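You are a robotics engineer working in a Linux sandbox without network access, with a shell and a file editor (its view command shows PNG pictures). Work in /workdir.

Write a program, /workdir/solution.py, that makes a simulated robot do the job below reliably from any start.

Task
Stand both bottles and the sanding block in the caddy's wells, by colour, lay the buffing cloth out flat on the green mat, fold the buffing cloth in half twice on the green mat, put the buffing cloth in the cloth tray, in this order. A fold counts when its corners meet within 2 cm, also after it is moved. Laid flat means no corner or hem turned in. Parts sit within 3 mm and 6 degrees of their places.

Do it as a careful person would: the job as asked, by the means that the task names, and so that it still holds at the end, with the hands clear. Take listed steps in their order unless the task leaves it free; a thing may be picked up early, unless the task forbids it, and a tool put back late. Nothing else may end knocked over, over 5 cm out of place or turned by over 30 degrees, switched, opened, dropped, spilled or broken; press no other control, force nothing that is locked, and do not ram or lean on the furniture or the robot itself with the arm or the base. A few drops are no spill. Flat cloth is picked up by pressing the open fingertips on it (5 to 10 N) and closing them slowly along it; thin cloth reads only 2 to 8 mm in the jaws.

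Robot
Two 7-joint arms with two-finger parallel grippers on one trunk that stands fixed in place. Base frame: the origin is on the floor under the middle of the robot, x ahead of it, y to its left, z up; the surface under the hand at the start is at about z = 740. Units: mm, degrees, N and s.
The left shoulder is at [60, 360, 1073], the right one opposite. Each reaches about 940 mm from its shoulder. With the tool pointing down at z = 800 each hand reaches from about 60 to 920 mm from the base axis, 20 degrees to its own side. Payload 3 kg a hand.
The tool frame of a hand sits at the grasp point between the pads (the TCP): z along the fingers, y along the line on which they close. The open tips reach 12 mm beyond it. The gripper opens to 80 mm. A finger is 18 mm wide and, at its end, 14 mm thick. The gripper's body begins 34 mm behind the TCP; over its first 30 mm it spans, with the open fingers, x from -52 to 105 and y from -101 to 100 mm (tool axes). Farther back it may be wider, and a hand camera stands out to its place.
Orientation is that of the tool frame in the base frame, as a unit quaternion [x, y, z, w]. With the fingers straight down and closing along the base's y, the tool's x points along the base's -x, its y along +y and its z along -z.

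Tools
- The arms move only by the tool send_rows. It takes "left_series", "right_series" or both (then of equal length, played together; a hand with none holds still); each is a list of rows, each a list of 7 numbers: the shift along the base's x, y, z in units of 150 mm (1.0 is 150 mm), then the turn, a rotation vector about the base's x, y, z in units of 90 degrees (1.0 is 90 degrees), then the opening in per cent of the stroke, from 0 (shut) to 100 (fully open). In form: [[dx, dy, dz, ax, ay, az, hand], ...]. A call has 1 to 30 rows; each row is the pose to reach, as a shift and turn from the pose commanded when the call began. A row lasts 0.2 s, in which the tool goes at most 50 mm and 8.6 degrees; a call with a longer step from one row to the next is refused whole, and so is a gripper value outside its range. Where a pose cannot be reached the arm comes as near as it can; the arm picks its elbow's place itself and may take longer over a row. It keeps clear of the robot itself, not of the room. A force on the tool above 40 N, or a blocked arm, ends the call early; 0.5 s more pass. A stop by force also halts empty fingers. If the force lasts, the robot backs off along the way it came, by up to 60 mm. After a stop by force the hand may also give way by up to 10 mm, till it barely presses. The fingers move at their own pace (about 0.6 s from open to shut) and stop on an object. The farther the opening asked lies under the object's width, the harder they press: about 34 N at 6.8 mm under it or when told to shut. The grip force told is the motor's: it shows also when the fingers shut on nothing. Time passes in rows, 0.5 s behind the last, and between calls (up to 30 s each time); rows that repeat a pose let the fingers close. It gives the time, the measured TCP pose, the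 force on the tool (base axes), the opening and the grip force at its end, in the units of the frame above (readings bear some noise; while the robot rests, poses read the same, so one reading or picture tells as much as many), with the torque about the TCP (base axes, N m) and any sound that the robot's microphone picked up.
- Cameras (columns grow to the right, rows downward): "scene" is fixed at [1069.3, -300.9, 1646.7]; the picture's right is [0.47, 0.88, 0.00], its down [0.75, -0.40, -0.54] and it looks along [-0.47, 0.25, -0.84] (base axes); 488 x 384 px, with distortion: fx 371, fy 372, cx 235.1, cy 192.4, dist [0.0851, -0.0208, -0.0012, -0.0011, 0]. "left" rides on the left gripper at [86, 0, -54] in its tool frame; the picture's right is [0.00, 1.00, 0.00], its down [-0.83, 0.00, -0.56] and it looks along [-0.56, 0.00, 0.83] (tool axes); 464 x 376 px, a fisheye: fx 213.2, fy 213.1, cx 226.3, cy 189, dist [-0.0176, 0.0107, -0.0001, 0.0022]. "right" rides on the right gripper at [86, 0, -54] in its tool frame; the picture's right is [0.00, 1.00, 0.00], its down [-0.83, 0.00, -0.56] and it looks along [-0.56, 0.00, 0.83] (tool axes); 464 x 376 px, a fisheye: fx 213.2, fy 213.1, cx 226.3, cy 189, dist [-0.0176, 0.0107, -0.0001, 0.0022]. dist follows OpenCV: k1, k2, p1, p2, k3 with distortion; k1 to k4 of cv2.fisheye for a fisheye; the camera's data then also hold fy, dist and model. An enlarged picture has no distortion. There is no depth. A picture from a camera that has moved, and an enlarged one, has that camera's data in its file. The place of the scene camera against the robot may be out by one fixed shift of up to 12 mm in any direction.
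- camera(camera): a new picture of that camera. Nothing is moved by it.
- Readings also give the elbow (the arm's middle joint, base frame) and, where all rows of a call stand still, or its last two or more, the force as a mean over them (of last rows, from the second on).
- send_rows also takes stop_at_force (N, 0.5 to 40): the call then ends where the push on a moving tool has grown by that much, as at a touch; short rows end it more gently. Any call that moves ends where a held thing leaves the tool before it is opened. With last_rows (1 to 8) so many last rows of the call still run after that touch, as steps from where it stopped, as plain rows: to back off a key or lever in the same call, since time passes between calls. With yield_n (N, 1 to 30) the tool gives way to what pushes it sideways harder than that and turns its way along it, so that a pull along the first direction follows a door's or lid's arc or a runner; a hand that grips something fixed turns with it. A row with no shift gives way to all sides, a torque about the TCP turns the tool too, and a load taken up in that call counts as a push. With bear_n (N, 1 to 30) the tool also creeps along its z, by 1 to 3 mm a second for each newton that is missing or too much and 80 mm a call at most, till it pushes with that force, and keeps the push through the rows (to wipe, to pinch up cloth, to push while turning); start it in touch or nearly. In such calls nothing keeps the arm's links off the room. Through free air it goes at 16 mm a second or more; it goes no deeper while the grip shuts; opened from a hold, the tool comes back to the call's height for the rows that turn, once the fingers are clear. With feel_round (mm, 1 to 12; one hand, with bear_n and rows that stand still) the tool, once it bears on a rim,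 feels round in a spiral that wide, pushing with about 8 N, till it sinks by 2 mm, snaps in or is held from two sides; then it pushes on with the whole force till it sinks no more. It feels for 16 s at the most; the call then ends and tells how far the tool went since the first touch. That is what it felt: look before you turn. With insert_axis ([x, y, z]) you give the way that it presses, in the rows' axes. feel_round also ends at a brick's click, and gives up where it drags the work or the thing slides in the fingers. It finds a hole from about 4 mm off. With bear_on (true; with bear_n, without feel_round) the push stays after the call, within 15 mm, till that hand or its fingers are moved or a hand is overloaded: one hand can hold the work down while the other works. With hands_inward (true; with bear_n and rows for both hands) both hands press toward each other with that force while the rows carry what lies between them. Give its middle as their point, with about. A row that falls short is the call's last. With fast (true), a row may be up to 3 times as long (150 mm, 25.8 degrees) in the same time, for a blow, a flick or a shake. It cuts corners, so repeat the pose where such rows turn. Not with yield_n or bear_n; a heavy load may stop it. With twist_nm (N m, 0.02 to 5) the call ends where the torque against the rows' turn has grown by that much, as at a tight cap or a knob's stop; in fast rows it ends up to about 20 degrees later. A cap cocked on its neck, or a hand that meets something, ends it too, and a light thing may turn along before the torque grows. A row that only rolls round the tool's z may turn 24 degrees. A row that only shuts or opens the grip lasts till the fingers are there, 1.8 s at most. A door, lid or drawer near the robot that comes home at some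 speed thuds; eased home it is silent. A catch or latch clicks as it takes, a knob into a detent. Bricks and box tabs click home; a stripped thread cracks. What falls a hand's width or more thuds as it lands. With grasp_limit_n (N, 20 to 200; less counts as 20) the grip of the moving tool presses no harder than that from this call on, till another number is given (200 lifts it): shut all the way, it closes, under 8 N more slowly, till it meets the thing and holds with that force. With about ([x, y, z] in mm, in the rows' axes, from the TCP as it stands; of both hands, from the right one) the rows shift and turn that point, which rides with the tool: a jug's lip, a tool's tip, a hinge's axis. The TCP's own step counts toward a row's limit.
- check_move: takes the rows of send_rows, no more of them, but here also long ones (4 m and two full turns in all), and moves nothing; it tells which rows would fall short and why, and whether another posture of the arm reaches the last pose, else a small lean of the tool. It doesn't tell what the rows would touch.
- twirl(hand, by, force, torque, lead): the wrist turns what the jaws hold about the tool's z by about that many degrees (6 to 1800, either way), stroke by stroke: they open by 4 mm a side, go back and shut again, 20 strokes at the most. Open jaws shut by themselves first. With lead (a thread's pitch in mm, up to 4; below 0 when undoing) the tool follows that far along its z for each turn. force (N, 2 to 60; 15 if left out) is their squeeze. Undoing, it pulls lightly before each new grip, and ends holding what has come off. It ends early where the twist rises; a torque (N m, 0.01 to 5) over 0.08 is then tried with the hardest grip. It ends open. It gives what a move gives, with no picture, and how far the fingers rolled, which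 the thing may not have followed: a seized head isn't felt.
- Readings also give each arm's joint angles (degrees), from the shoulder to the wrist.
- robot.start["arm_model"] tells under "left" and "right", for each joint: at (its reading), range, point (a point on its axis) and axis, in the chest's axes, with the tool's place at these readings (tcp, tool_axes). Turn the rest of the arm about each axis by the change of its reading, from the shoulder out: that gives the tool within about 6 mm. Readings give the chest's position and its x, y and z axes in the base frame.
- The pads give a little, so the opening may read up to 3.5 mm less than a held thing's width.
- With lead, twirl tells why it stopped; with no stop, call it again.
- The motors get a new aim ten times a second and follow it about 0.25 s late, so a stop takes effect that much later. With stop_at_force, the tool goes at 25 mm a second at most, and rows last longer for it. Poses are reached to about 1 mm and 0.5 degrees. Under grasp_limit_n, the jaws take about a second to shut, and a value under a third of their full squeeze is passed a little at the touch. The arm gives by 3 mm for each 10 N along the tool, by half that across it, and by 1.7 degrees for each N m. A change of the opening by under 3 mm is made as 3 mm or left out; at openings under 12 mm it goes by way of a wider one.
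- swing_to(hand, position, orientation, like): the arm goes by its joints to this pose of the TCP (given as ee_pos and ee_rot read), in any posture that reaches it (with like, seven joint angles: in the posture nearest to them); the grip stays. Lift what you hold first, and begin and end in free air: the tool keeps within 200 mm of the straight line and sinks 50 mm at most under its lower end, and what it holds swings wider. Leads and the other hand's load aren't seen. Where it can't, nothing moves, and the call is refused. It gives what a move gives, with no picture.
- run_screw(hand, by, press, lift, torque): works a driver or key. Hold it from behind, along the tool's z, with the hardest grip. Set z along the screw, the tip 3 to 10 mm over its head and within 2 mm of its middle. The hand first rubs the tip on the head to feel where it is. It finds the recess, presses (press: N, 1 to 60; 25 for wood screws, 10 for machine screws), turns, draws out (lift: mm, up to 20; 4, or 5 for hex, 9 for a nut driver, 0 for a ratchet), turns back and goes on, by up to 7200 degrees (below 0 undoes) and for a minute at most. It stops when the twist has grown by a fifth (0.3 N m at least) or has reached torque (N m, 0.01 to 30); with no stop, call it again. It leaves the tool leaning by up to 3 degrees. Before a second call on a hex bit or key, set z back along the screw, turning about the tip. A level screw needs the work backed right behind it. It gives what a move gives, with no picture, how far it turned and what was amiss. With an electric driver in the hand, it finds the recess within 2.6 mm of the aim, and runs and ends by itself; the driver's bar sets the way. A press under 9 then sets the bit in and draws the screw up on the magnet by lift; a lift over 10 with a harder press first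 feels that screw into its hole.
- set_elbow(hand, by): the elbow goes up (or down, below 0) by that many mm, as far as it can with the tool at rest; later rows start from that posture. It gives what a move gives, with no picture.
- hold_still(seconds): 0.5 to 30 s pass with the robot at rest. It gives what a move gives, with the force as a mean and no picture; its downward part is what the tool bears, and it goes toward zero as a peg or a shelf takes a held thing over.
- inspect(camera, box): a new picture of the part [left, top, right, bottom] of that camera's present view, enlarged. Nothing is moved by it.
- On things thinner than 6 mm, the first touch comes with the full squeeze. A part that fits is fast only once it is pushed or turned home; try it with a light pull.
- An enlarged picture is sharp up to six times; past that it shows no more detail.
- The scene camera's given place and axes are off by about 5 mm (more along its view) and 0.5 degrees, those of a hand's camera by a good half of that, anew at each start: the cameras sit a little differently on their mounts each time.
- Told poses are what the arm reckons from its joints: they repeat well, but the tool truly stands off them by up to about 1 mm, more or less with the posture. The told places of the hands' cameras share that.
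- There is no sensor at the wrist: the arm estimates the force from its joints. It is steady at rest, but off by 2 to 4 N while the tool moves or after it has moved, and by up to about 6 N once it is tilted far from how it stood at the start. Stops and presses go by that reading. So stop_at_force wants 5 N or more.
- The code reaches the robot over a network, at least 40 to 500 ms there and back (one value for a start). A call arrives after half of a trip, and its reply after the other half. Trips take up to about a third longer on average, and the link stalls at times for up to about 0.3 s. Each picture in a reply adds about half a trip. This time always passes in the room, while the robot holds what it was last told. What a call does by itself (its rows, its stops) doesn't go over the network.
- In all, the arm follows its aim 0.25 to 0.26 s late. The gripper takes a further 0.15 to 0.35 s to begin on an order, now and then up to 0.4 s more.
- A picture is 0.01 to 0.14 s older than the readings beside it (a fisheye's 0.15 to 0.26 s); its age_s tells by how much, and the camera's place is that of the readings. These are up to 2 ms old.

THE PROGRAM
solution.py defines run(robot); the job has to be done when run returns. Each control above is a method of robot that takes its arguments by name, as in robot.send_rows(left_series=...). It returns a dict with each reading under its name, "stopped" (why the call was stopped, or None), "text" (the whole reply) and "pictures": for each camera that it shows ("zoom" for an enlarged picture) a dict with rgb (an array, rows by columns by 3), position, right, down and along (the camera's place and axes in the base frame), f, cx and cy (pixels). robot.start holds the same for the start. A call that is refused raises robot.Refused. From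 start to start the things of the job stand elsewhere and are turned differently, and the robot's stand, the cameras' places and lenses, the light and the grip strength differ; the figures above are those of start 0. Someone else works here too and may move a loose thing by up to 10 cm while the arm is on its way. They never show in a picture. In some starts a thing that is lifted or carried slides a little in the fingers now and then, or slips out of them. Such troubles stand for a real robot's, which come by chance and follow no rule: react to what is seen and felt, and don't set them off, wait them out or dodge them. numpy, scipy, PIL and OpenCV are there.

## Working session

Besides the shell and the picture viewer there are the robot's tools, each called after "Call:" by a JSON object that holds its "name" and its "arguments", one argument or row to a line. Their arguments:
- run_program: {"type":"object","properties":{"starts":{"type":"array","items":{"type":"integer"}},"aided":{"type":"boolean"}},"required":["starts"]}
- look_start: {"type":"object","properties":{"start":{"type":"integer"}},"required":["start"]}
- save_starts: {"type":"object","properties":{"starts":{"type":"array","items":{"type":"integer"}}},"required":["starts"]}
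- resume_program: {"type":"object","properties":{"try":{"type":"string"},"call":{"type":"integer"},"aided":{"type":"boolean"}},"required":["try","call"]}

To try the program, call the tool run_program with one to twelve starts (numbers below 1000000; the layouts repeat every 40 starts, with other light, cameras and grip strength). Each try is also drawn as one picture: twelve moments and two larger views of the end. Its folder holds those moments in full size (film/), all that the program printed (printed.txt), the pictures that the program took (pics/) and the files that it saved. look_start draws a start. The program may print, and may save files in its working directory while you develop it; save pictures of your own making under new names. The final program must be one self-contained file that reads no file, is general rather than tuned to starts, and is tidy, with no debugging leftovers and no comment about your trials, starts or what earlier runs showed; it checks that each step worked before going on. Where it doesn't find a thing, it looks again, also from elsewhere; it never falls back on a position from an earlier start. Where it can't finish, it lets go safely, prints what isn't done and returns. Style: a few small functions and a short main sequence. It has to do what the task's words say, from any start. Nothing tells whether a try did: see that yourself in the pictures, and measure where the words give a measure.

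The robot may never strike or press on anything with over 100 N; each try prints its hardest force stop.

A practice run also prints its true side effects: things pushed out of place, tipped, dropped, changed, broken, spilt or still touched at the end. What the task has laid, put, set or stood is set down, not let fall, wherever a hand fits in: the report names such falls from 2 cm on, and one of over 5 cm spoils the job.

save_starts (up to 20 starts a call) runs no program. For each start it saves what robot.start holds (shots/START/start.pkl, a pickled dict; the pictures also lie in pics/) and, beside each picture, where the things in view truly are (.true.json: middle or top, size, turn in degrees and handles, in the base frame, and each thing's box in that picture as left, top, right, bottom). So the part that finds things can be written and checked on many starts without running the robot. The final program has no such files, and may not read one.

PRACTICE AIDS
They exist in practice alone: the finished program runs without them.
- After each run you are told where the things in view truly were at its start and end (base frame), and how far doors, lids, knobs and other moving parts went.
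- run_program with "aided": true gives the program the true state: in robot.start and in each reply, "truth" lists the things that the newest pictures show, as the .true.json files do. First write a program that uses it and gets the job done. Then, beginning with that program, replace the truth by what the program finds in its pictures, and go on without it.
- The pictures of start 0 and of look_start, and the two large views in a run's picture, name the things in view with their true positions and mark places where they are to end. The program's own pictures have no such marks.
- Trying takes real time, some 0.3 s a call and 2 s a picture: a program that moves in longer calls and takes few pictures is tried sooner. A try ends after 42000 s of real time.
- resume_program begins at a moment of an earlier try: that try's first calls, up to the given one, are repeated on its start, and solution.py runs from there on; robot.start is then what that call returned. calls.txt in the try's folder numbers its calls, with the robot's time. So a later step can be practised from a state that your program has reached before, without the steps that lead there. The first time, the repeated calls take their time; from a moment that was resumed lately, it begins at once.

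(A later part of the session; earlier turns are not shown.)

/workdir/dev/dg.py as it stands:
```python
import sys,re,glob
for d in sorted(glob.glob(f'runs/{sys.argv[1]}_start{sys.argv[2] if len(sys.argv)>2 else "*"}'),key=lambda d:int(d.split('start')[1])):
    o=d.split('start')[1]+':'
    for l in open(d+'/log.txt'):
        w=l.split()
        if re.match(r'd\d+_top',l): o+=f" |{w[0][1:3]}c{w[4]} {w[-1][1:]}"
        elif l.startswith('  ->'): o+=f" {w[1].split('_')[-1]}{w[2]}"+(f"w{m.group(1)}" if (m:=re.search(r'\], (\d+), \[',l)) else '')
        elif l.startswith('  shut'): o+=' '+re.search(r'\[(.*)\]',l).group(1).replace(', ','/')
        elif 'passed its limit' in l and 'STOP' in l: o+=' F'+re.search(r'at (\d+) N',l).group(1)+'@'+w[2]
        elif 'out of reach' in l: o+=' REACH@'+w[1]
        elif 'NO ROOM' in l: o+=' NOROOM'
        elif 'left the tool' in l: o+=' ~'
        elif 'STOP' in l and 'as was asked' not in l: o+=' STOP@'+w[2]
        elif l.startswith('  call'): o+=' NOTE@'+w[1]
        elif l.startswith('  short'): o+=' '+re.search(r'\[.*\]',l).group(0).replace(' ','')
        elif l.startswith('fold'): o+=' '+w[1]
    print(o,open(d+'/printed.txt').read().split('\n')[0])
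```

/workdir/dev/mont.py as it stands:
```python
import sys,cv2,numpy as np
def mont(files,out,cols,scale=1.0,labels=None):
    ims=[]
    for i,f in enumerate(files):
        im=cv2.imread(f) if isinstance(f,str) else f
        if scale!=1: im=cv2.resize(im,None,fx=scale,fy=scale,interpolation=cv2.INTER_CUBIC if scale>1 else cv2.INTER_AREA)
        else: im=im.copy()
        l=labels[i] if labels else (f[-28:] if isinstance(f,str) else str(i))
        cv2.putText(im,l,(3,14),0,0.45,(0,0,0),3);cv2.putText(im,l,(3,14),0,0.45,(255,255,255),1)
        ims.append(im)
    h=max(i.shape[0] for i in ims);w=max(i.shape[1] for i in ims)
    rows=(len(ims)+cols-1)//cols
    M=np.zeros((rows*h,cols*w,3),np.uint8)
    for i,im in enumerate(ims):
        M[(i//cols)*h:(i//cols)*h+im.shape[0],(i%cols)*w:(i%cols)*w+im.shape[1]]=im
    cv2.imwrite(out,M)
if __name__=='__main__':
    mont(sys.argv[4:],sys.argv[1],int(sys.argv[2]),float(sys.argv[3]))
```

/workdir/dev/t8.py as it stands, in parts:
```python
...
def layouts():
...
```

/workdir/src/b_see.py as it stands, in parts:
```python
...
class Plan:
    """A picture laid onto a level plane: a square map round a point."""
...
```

View /workdir/dev/m1.png

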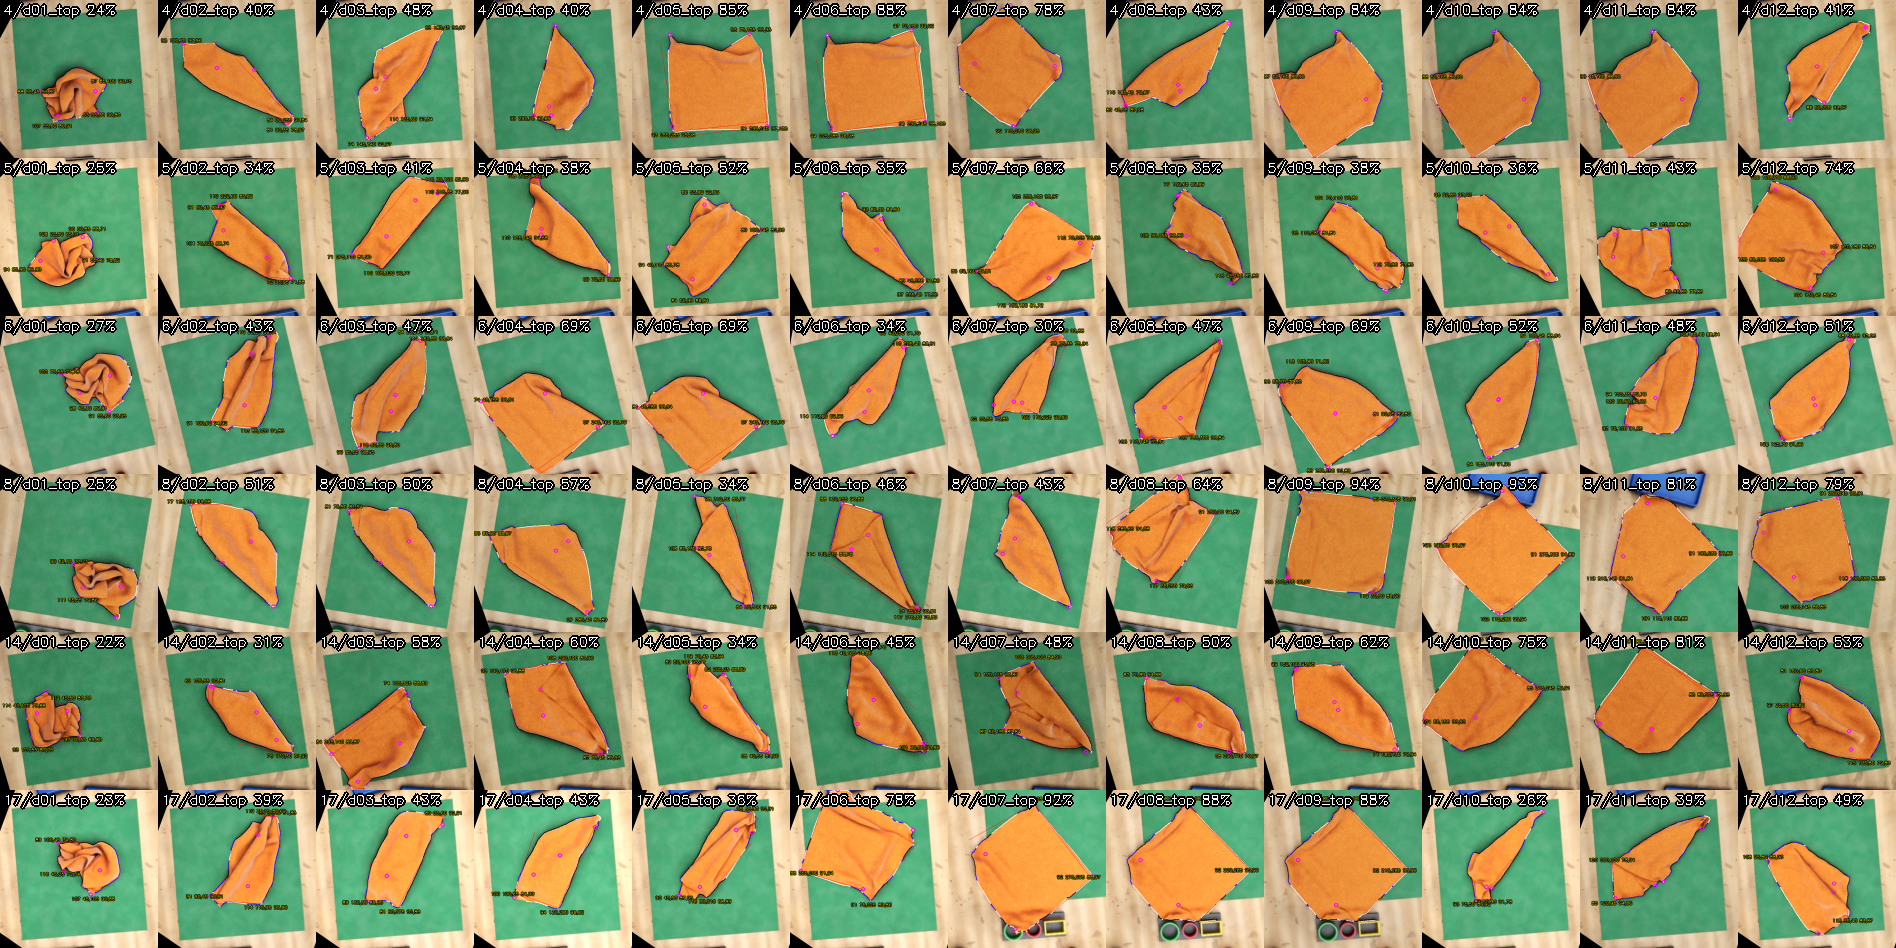

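```bash
cd /workdir && ls old dev | tr '\n' ' '; cat dev/vz.py; COLS=3 N=520 HALF=220 python3 dev/vz.py runs/075_start4/d04_top.pkl runs/075_start4/d05_top.pkl runs/075_start4/d06_top.pkl runs/075_start8/d09_top.pkl runs/075_start8/d10_top.pkl runs/075_start6/d04_top.pkl; grep -E "^d0[4-7]|->" runs/075_start4/log.txt | head -12; python3 -c "
import pickle
cam,t,c,m=pickle.load(open('runs/075_start4/d05_top.pkl','rb')); print(t)"
```

```text
dev: b.sh base.py col.py dbg.py dg.py e1.py e10.py e2.py e3.py e4.py e5.py e6.py e7.py e8.py e9.py ed.py f1.py f2.py f3.py f4.py f5.py f6.py f7.py f8.py f9.py g1.py g2.py g3.py g4.py g5.py g6.py g7.py g8.py h1.py h2.py h3.py h4.py h5.py h6.py h7.py h8.py h9.py i1.py i2.py j1.py j2.py j3.py j4.py j5.py j6.py j7.py j8.py k1.py k2.py k3.py k4.py k5.py l.sh m1.png m2.png meas.py mont.py p2.py p3.py p4.py q.py s.sh t1.py t2.py t3.py t4.py t5.py t6.py t7.py t8.py t9.py tab.py tab2.py vp.py vt.py vz.py z.sh  old: a_core.py b_clothsee.py c_spread.py e_spread_v1.py f_spread_v2.py import sys,pickle,glob,os;sys.path.insert(0,'dev')
from mont import mont
for _f in 'a_core b_see d_clothsee'.split(): exec(open(f'src/{_f}.py').read())
ims=[];L=[];H=int(os.environ.get('HALF',185));N=int(os.environ.get('N',480))
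for f in sys.argv[1:]:
    if f.endswith('png'):
        im=cv2.imread(f); ims.append(cv2.resize(im,None,fx=N/max(im.shape),fy=N/max(im.shape))); L.append(f[14:-4]); continue
    cam,t,c,m=pickle.load(open(f,'rb'))[:4]
    v=ClothView(Plan(cam,c,260,744),Rect(*m)); p=Plan(cam,v.centre,H,744,2*H/N)
    g=p.rgb[:,:,1].astype(float); mk=cloth_mask(p,Rect(*m)); med=np.median(g[mk]); im=p.rgb[:,:,::-1].copy()
    e=np.clip((cv2.GaussianBlur(g,(0,0),1)/med-1)*330+150,0,255).astype(np.uint8); im[mk]=e[mk][:,None]
    for k in (t['own_corners'] if t else []):
        k=np.array(k); kk=cam['position']+(k-cam['position'])*(744-cam['position'][2])/(k[2]-cam['position'][2])
        o=tuple(((kk[:2]-p.origin)/p.grain).astype(int).tolist()); cv2.circle(im,o,3,(255,0,255),1); cv2.putText(im,f'{k[2]-743:.0f}',(o[0]+6,o[1]+4),0,0.4,(0,0,255),1)
    ims.append(im); L.append(f[5:8]+f[14:-4])
mont(ims,'dev/m1.png',int(os.environ.get('COLS',4)),1,L)
settle left [25.1, -35.9, -25.8, 131.5, -15.2, 81.9, 5.7] -> [-9.7, -31.8, 0.6, 132.2, 0.2, 79.4, -9.4] 2.6 None
settle right [46.9, 30.8, -28.2, 64.3, 13.7, 92.1, -6.6] -> [29.2, 28.4, -1.2, 64.6, 0.6, 91.1, -0.4] 1.7 None
  -> trail_by_tip 354 [[626.8, 92.9, 754.0, -64.2, 0.0, -0.0, 56.0]]
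  -> trail_by_tip 246 [[548.1, -110.0, 754.0, -45.8, 0.0, -0.0, 56.0]]
  -> trail_by_hem 282 [[768.0, -21.1], [-0.9, -0.4], 147, [653.1, -31.3, 0.8, -0.6, 55.0]]
d04_top t 172.1 call 64 [77.3, 79.9] [[689, 92, 757], [636, 93, 751], [699, -180, 758], [682, 65, 749]] 0.39
  -> trail_by_hem 253 [[634.1, 76.8], [1.0, 0.2], 251, [694.8, -16.8, -1.0, 0.1, 85.6]]
settle right [41.9, 31.3, -19.6, 68.6, 9.7, 85.5, -4.8] -> [28.4, 30.4, -0.1, 68.3, 0.0, 85.4, -0.1] 1.4 None
d05_top t 215.6 call 81 [79.5, 79.9] [[864, 125, 743], [577, 126, 756], [570, -153, 750], [811, -154, 743]] 0.85
  -> trail_by_hem 194 [[576.5, 121.5], [1.0, -0.0], 258, [694.8, -16.8, -1.0, 0.1, 85.6]]
settle right [45.8, 32.4, -25.7, 68.1, 13.2, 86.4, -6.4] -> [27.9, 30.5, 0.6, 68.0, -0.3, 85.7, 0.2] 1.7 None
d06_top t 264.6 call 98 [79.9, 79.9] [[864, 112, 743], [578, 128, 756], [567, -152, 743], [823, -166, 743]] 0.88
{'name': 'buffing cloth', 'centre': [709.0, -7.0, 747.0], 'corners': [[585.0, 137.0, 753.0], [570.0, -153.0, 750.0], [811.0, -154.0, 743.0], [864.0, 125.0, 743.0]], 'top_z': 774.0, 'own_corners': [[864.0, 125.0, 743.0], [577.0, 126.0, 756.0], [570.0, -153.0, 750.0], [811.0, -154.0, 743.0]], 'lies_open': 0.85}
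```

View /workdir/dev/m1.png

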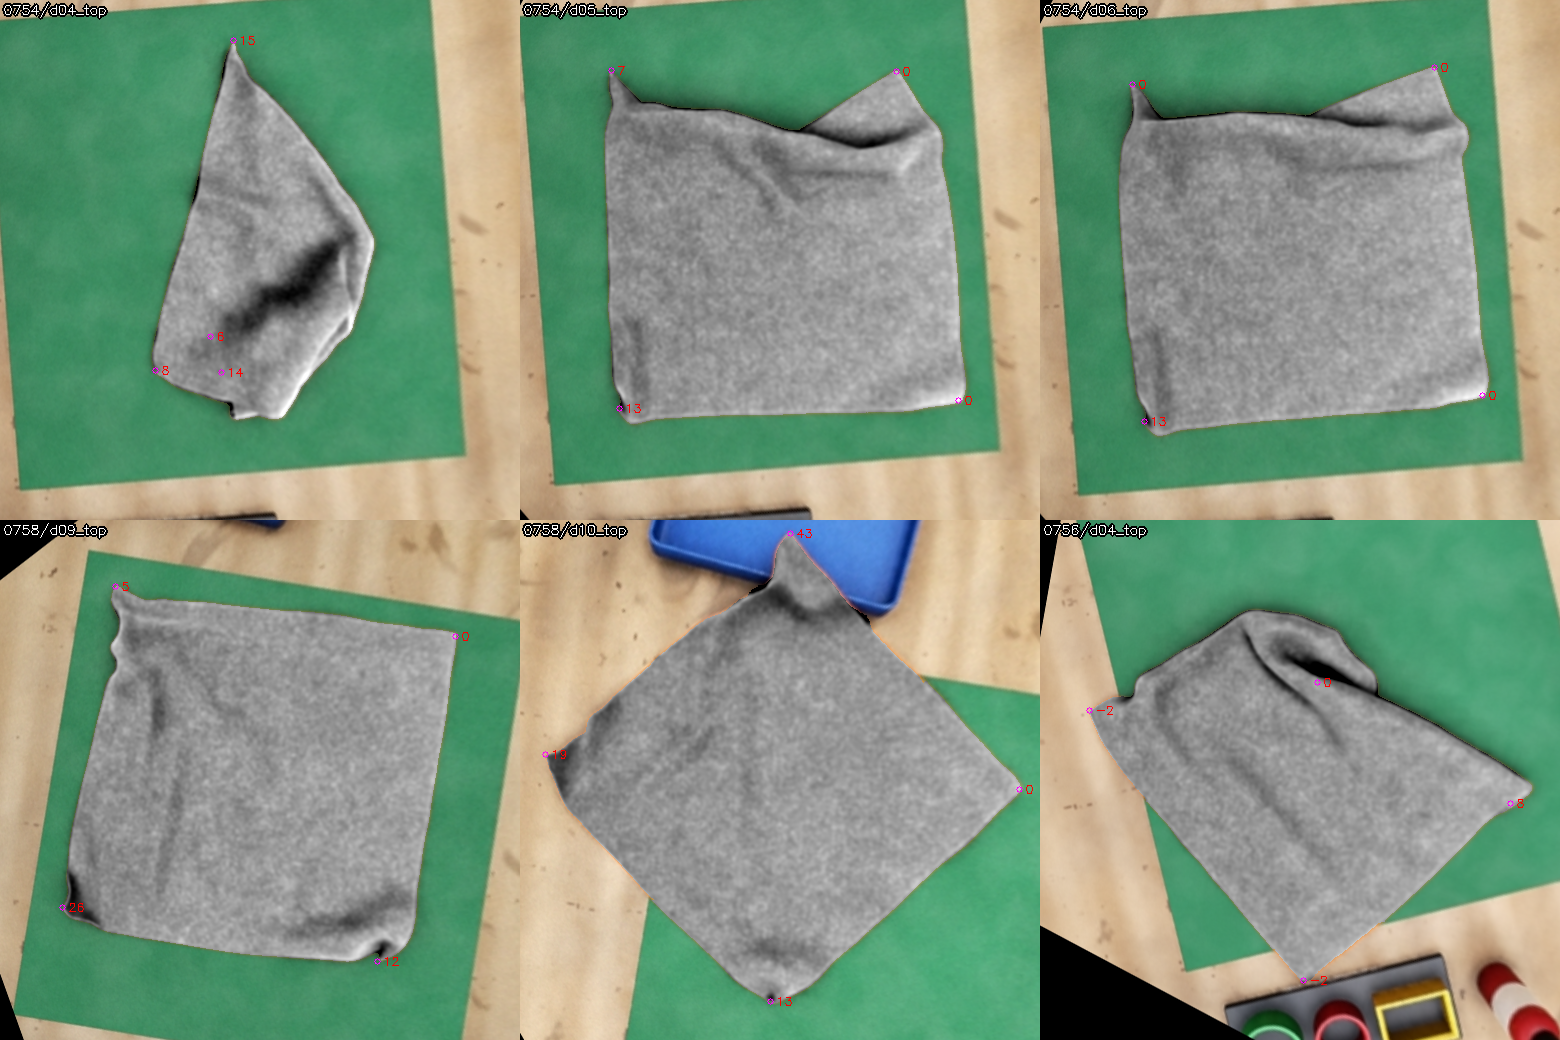

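```bash
cd /workdir && sed -n 1,200p old/f_spread_v2.py | grep -vE '^\s*$' | head -90; grep -h '^def ' old/c_spread.py old/e_spread_v1.py; python3 dev/dg.py 070 | cut -c1-330; cat dev/t8.py | head -20
```

```text
# ---------------------------------------------------------------- spreading the cloth
HEM_GAP = 50.0          # opening for a pinch at a hem
BITE = 19.0             # from a hem to the middle of a pinch
END = 16.0              # from a corner to the middle of a pinch, along the hem
HANG = MAT + CLOTH + 40     # height at which a cloth held by its hem is clear of the mat
def tip_options(mat, view, obstacles):
    """Ways to lift the cloth by one point of its outline, each with its cost."""
    hand = nearer_hand(view.centre)
    for c in view.corners:
        xy = c.tip + BITE * c.inward
        cost, spot = easiest(hand, [resting(pose(xy, 0, yaw_for(hand, xy, yaw), tilt * way(yaw), HEM_GAP), MAT)
                                    for tilt in (0, 20, 40) for yaw in heading(c.inward) + np.array([90, -90])], obstacles)
        if norm(spot[4:6]) and awkwardness(hand, changed(spot, lean=(0, 0)), obstacles) < cost + 10:
            spot = changed(spot, lean=(0, 0))
        yield (cost + 700 - norm(c.tip - view.centre) + abs(c.angle - 85) - 300 * np.mean(c.light),
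               trail_by_tip, (hand, spot, c.inward))
def trail_by_tip(rig, mat, obstacles, hand, spot, inward):
    """Lifts the cloth by one point and draws it across the mat, so that its farthest corner trails behind."""
    side = -np.sign(mat.local((500, 0))[1])
    start, end = mat.at(-165, -side * 165), mat.at(125, side * 130)
    lead = unit(end - start)
    yaw = yaw_for(hand, start, spot[3] + heading(lead) - heading(-inward))
    _, last = easiest(hand, [leaned_out(hand, pose(end, MAT + 35, yaw_for(hand, end, yaw + turn), gap=0))
                             for turn in (0, 180)], obstacles)
    top = pose(start, MAT + 440, last[3], gap=0)
    lift = [changed(spot, xy=spot[:2] + 60 * inward, z=MAT + 260, gap=0), top]
    trail = [changed(top, z=top[2] - 45), changed(top, xy=start + 70 * lead, z=top[2] - 85), last]
    return (pinch(rig, {hand: spot}, 10) and carry(rig, [{hand: q} for q in lift], step=45, hold=5)
            and carry(rig, [{hand: q} for q in trail]))
def hem_spots(a, b, inward):
    """The middle and the angle of a pinch with both hands at two points of a hem, and its poses."""
    middle, angle = (a + b) / 2 + BITE * inward, 90 + wrap(heading(a - b) - 90, 180)
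    return middle, angle, {h: resting(q, MAT) for h, q in pair_poses(middle, 0, angle, norm(a - b), gap=HEM_GAP).items()}
def trail_stations(start, lead, length, angle, width):
    return [pair_poses(start, HANG - 50, angle, width), pair_poses(start + 50 * lead, HANG - 85, angle, width),
            pair_poses(start + length * lead, MAT + 24, angle, width, -15 * lead)]
def trail_by_hem(rig, mat, obstacles, a, b, inward, width, start, lead, angle):
    """Pinches a hem at two points, lifts the cloth clear and lays it down again from its lower edge on."""
    middle, first, spots = hem_spots(a, b, inward)
    lift = [pair_poses(middle + 30 * inward, MAT + 150, first, norm(a - b)),
            *swing(middle + 60 * inward, first, start, angle, HANG, width)]
    return (pinch(rig, spots, 6) and carry(rig, lift, step=35, hold=5)
            and carry(rig, trail_stations(start, lead, 315, angle, width)))
def trail_cost(start, lead, angle, width, obstacles):
    return sum(strain(s, obstacles) for s in [pair_poses(start, HANG, angle, width),
                                              trail_stations(start, lead, 315, angle, width)[-1]])
def true_corners(view):
    return [c for c in view.corners if 72 < c.angle < 108 and min(c.light) > 0.9 and min(c.lengths) >= 35]
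def whole_hem_options(mat, view, obstacles):
    """Ways to lay the cloth out square on the mat by two neighbouring corners."""
    width = CLOTH - 2 * END - 4
    for first, second in itertools.permutations(true_corners(view), 2):
        along = unit(second.tip - first.tip)
        if (0.9 * CLOTH < norm(second.tip - first.tip) < 1.04 * CLOTH
                and first.ways[0] @ along > 0.9 and second.ways[1] @ along < -0.9):
            a, b, inward = first.tip + END * along, second.tip - END * along, left_of(along)
            cost = strain(hem_spots(a, b, inward)[2], obstacles, True)
            for u, v in itertools.product((-15, -30, -45), range(-45, 46, 15)):
                lay = (mat.at(u + 165, v), -mat.axes[0], mat.angle + 90)
                yield (cost + trail_cost(*lay, width, obstacles) + 0.01 * (u * u + v * v), trail_by_hem,
                       (a, b, inward, width, *lay))
def part_hem_options(mat, view, obstacles):
    """Ways to lay the cloth by a corner and a point of its hem; the corner's other hem then lies straight."""
    for c, k in itertools.product(true_corners(view), (0, 1)):
        if c.lengths[k] < 105 or c.light[k] < 0.93:
            continue
        along, width = c.ways[k], min(c.lengths[k] - END - 16, 200)
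        a, inward = c.tip + END * along, left_of(along) * (1 - 2 * k)
        _, first, spots = hem_spots(a, a + width * along, inward)
        cost = 260 - width + strain(spots, obstacles, True)
        corner_side = -np.sign(along @ way(first))
        for turn in (-40, 40):
            angle = 90 + turn
            lead = left_of(way(angle)) * np.sign(-inward @ left_of(way(first)))
            centre = mat.at(-25, 0) + corner_side * 20 * way(angle)
            hem = centre + corner_side * (width / 2 + END) * way(angle)
            after = hem_spots(hem - 150 * lead, hem + 130 * lead, -corner_side * way(angle))[2]
            yield (cost + trail_cost(centre - 170 * lead, lead, angle, width, obstacles) + min(strain(after, obstacles, True), 80),
                   trail_by_hem, (a, a + width * along, inward, width, centre - 170 * lead, lead, angle))
def lies_flat(mat, quad):
    return quad.matches(CLOTH, CLOTH, 13) and mat.inset(quad.corners).min() > -20
def spread_cloth(rig, mat, tray, obstacles):
    """Lifts and lays the cloth till it lies flat on the mat. Returns its sides."""
    for _ in range(12):
        view = find_cloth(rig, mat, tray)
        dbg(rig, 'top', view)
        quad = Quad(view.outline)
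        if lies_flat(mat, quad):
            return quad
        cost, action, details = min(itertools.chain(*(options(mat, view, obstacles) for options in
def holds(rig, hand):
def pinch(rig, spots):
def let_go(rig, hands, gap=24):
def trail_by_tip(rig, mat, tip, inward):
def pair_poses(middle, z, angle, width, lean=(0, 0), gap=0.0):
def carry_pair(rig, stations, **how):
def lift_hem(rig, a, b, inward, width):
def swing_pair(rig, held, goal, angle, width):
def trail_by_hem(rig, mat, corner, k, width):
def lay_flat(rig, mat, first, second):
def true_corners(view):
def whole_hems(view):
def is_flat(view):
def spread_cloth(rig, mat):
def holds(rig, hand):
def pinch(rig, spots):
def let_go(rig, hands, gap=24):
def trail_by_tip(rig, mat, tip, inward):
def pair_poses(middle, z, angle, width, lean=(0, 0), gap=0.0):
def carry_pair(rig, stations, **how):
def lift_hem(rig, a, b, inward, width):
def swing_pair(rig, held, goal, angle, width):
def trail_by_hem(rig, mat, corner, k, width):
def lay_flat(rig, mat, first, second):
def true_corners(view):
def whole_hems(view):
def is_flat(view):
def spread_cloth(rig, mat):
1: |01c21 .23 tip367 3.2 |02c32 .42 tip282 0.0 |03c41 .42 hem306w97 10.5/2.5 |04c59 .59 hem210w249 2.5/2.8 |05c75 .97 once 2.5/2.5 |06c91 .53 again 2.5/2.5 |10c115 .26 5.0 |12c130 .26 ('not stowed', [(27, 28), (20, 26)])
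2: |01c21 .21 tip363 10.7 |02c33 .5 hem322w93 F56@41 2.1/2.3 |03c51 .66 hem150w252 F61@59 1.8/1.8 |04c67 .98 once 2.6/2.9 |05c84 .52 again 3.4/3.9 |09c108 .26 4.9 |11c126 .27 ('stowed', [(22, 29), (22, 23)])
3: |01c21 .23 tip353 3.6 |02c36 .16 tip408 7.0 |03c51 .18 tip392 4.4 |04c62 .43 hem353w82 2.3/2.3 |05c81 .63 hem121w244 2.5/2.5 |06c97 .94 hem98w244 2.5/1.7 |07c114 .93 hem101w251 3.0/2.5 |08c130 .93 hem147w247 2.7/2.7 |09c146 .9 hem363w187 2.3/1.7 |10c165 .93 tip246 4.2 the cloth does not lie flat
4: |01c19 .23 tip355 4.8 |02c33 .44 hem428w78 2.2/8.5 |03c49 .46 hem192w244 2.6/2.2 |04c67 .95 hem412w257 REACH@71 |05c74 .95 hem385w258 REACH@77 |06c80 .95 hem394w258 REACH@83 |07c86 .95 hem388w258 REACH@89 |08c92 .95 tip224 4.4 |09c103 .5 tip255 3.0 |10c117 .4 hem389w103 2.2/6.7 the cloth does not lie flat
6: |01c19 .27 tip368 5.3 |02c31 .42 tip314 7.7 |03c43 .41 tip315 4.3 |04c55 .49 tip251 ~ 2.4 |05c67 .5 hem314w146 2.4/3.6 REACH@77 F57@78 |06c84 .23 tip325 2.4 |07c95 .45 tip311 3.1 |08c106 .4 tip262 8.2 |09c118 .53 tip259 3.8 |10c129 .63 tip292 ~ 3.1 the cloth does not lie flat
8: |01c21 .24 tip334 2.0 |02c32 .53 tip243 3.1 |03c43 .64 hem245w107 F49@52 2.3/2.3 |04c62 .73 hem189w249 2.3/2.3 |05c78 .0 hem363w251 2.3/2.1 REACH@88 REACH@89 F58@90 |06c95 .3 tip370 7.4 REACH@101 |07c108 .22 tip398 ~ 7.4 |08c120 .3 tip335 3.6 |09c131 .29 tip320 2.9 |10c142 .4 tip249 F40@147 2.5 the cloth does not lie flat
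14: |01c21 .22 tip366 3.1 |02c32 .32 tip320 2.8 REACH@39 |03c46 .25 tip381 5.6 |04c58 .4 tip313 ~ 3.1 |05c70 .3 tip330 5.9 |06c81 .4 hem269w103 2.5/2.2 |07c97 .53 tip283 3.1 |08c108 .39 tip267 2.8 |09c121 .43 tip265 5.6 |10c132 .42 tip282 2.2 the cloth does not lie flat
16: |01c22 .2 tip361 6.8 |02c33 .38 tip300 4.6 |03c45 .5 hem190w133 2.4/2.4 |04c63 .78 hem207w244 5.1/2.4 |05c79 .97 hem249w265 F46@88 2.7/3.0 |06c97 .97 hem341w247 REACH@99 REACH@100 |07c104 .97 hem360w247 REACH@107 REACH@108 |08c112 .97 hem347w247 REACH@114 REACH@115 |09c119 .97 tip230 4.6 |10c130 .49 tip266 7.3 the cloth does
import sys,json,glob,time; sys.path.insert(0,'.')
from solution import *
import solution; solution.log=lambda *a:0
def layouts():
    for s in range(20):
        T={}
        for f in glob.glob(f'shots/{s}/pics/*.true.json'):
            d=json.load(open(f)); d=d if isinstance(d,list) else d.get('things',d)
            for t in d: T.setdefault(t['name'],{}).update(t)
        mat=Rect(T['green mat']['top'],wrap(T['green mat']['yaw'],90),MAT_SIZE); tray=Rect(T['cloth tray']['top'],T['cloth tray']['yaw'],(210,210))
        sd=-np.sign(mat.local(tray.centre)[1]); caddy=np.array([*mat.at(-70*sd,270*sd),BENCH,mat.angle+90+90*sd])
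        yield s,mat,tray,np.vstack([put(p.shape.skin,p.seat(caddy)) for p in make_parts()])
if __name__=='__main__':
  for s,mat,tray,obs in layouts():
    o=[]; t0=time.time()
    for w,inw in ((264,1),(264,-1),(100,1),(100,-1)):
        c,(ce,lead,an)=best_lay(mat,obs,np.array([600,w/2]),np.array([600,-w/2]),np.array([inw,0]),w)
        o.append(f"{c:4.0f} {mat.local(ce).round().astype(int).tolist()} {an-mat.angle:.0f} {'away' if lead[0]>0 else 'to'}")
    if s in (0,6,8,11,14,15,16,17): print(s,' | '.join(o),round(time.time()-t0,1),len(obs))
```

```bash
cd /workdir && cat > dev/t10.py <<'E'
import sys,pickle; sys.path.insert(0,'dev'); sys.path.insert(0,'.')
from t8 import *
from mont import mont
ims=[];L=[]
for s,mat,tray,obs in layouts():
    if s not in (0,2,6,8,11,14,15,16,17,19): continue
    st=pickle.load(open(f'shots/{s}/start.pkl','rb')); p=Plan(st['pictures']['scene'],(600,0),620,740,3.3)
    im=np.ascontiguousarray(p.rgb[:,:,::-1])
    for x in (300,400,500): cv2.line(im,(int((x+20)/3.3),0),(int((x+20)/3.3),400),(255,255,255),1)
    ims.append(im); L.append(f'{s} {mat.centre.round()} {mat.angle:.0f}')
mont(ims,'dev/m1.png',5,1,L)
E
python3 dev/t10.py; grep -h -B3 "out of reach" runs/075_start{3,4,8,17}/log.txt | grep -E "\->|out of reach" | cut -c1-250 | head -16
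```

```text
  -> trail_by_hem 484 [[731.8, -48.6], [-0.6, 0.8], 87, [618.1, -63.0, 0.8, 0.6, 125.0]]
  call 40 left hand out of reach, approached as far as the arm can: row 5 (row 5: the arm is stretched; short by 19.0 mm and 1.0 degrees)
  -> trail_by_hem 282 [[768.0, -21.1], [-0.9, -0.4], 147, [653.1, -31.3, 0.8, -0.6, 55.0]]
  call 52 right hand out of reach, approached as far as the arm can: row 3 (row 3: the arm is stretched; short by 3.0 mm and 0.0 degrees)
  -> trail_by_hem 539 [[804.4, -20.1], [-0.8, 0.6], 177, [661.8, -18.8, 0.8, -0.6, 55.0]]
  call 149 left hand out of reach, approached as far as the arm can: row 3 (row 3: the arm is stretched; short by 14.0 mm and 2.0 degrees)
  -> trail_by_hem 538 [[803.9, -21.4], [-0.8, 0.6], 177, [661.8, -18.8, 0.8, -0.6, 55.0]]
  call 155 left hand out of reach, approached as far as the arm can: row 3 (row 3: the arm is stretched; short by 19.0 mm and 2.0 degrees)
  -> trail_by_hem 426 [[694.5, -18.5], [-0.1, 1.0], 91, [670.2, 81.2, 0.8, -0.6, 55.0]]
  call 39 left hand out of reach, approached as far as the arm can: row 1 (row 1: the arm is stretched; short by 3.0 mm and 0.0 degrees)
  call 45 left hand out of reach, approached as far as the arm can: row 1 (row 1: the arm would meet the other arm; short by 11.0 mm and 1.0 degrees) | right hand out of reach, approached as far as the arm can: row 1 (row 1: the arm would meet the ot
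  call 47 right hand out of reach, approached as far as the arm can: row 3 (row 3: the arm would meet the other arm; short by 20.0 mm and 0.0 degrees)
  call 49 left hand out of reach, approached as far as the arm can: row 1 (row 1: the arm is stretched; short by 8.0 mm and 3.0 degrees)
  call 50 right hand out of reach, approached as far as the arm can: row 1 (row 1: the arm would meet the other arm; short by 39.0 mm and 0.0 degrees)
settle right [35.9, 36.7, -4.9, 116.9, -41.2, 8.0, 68.8] -> [-9.7, -31.8, 0.5, 132.1, 0.5, 79.6, -9.2] 3.4 None
  call 52 left hand out of reach, approached as far as the arm can: row 1 (row 1: joint 4 at its end (1 is at the shoulder); short by 8.0 mm and 1.0 degrees)
```

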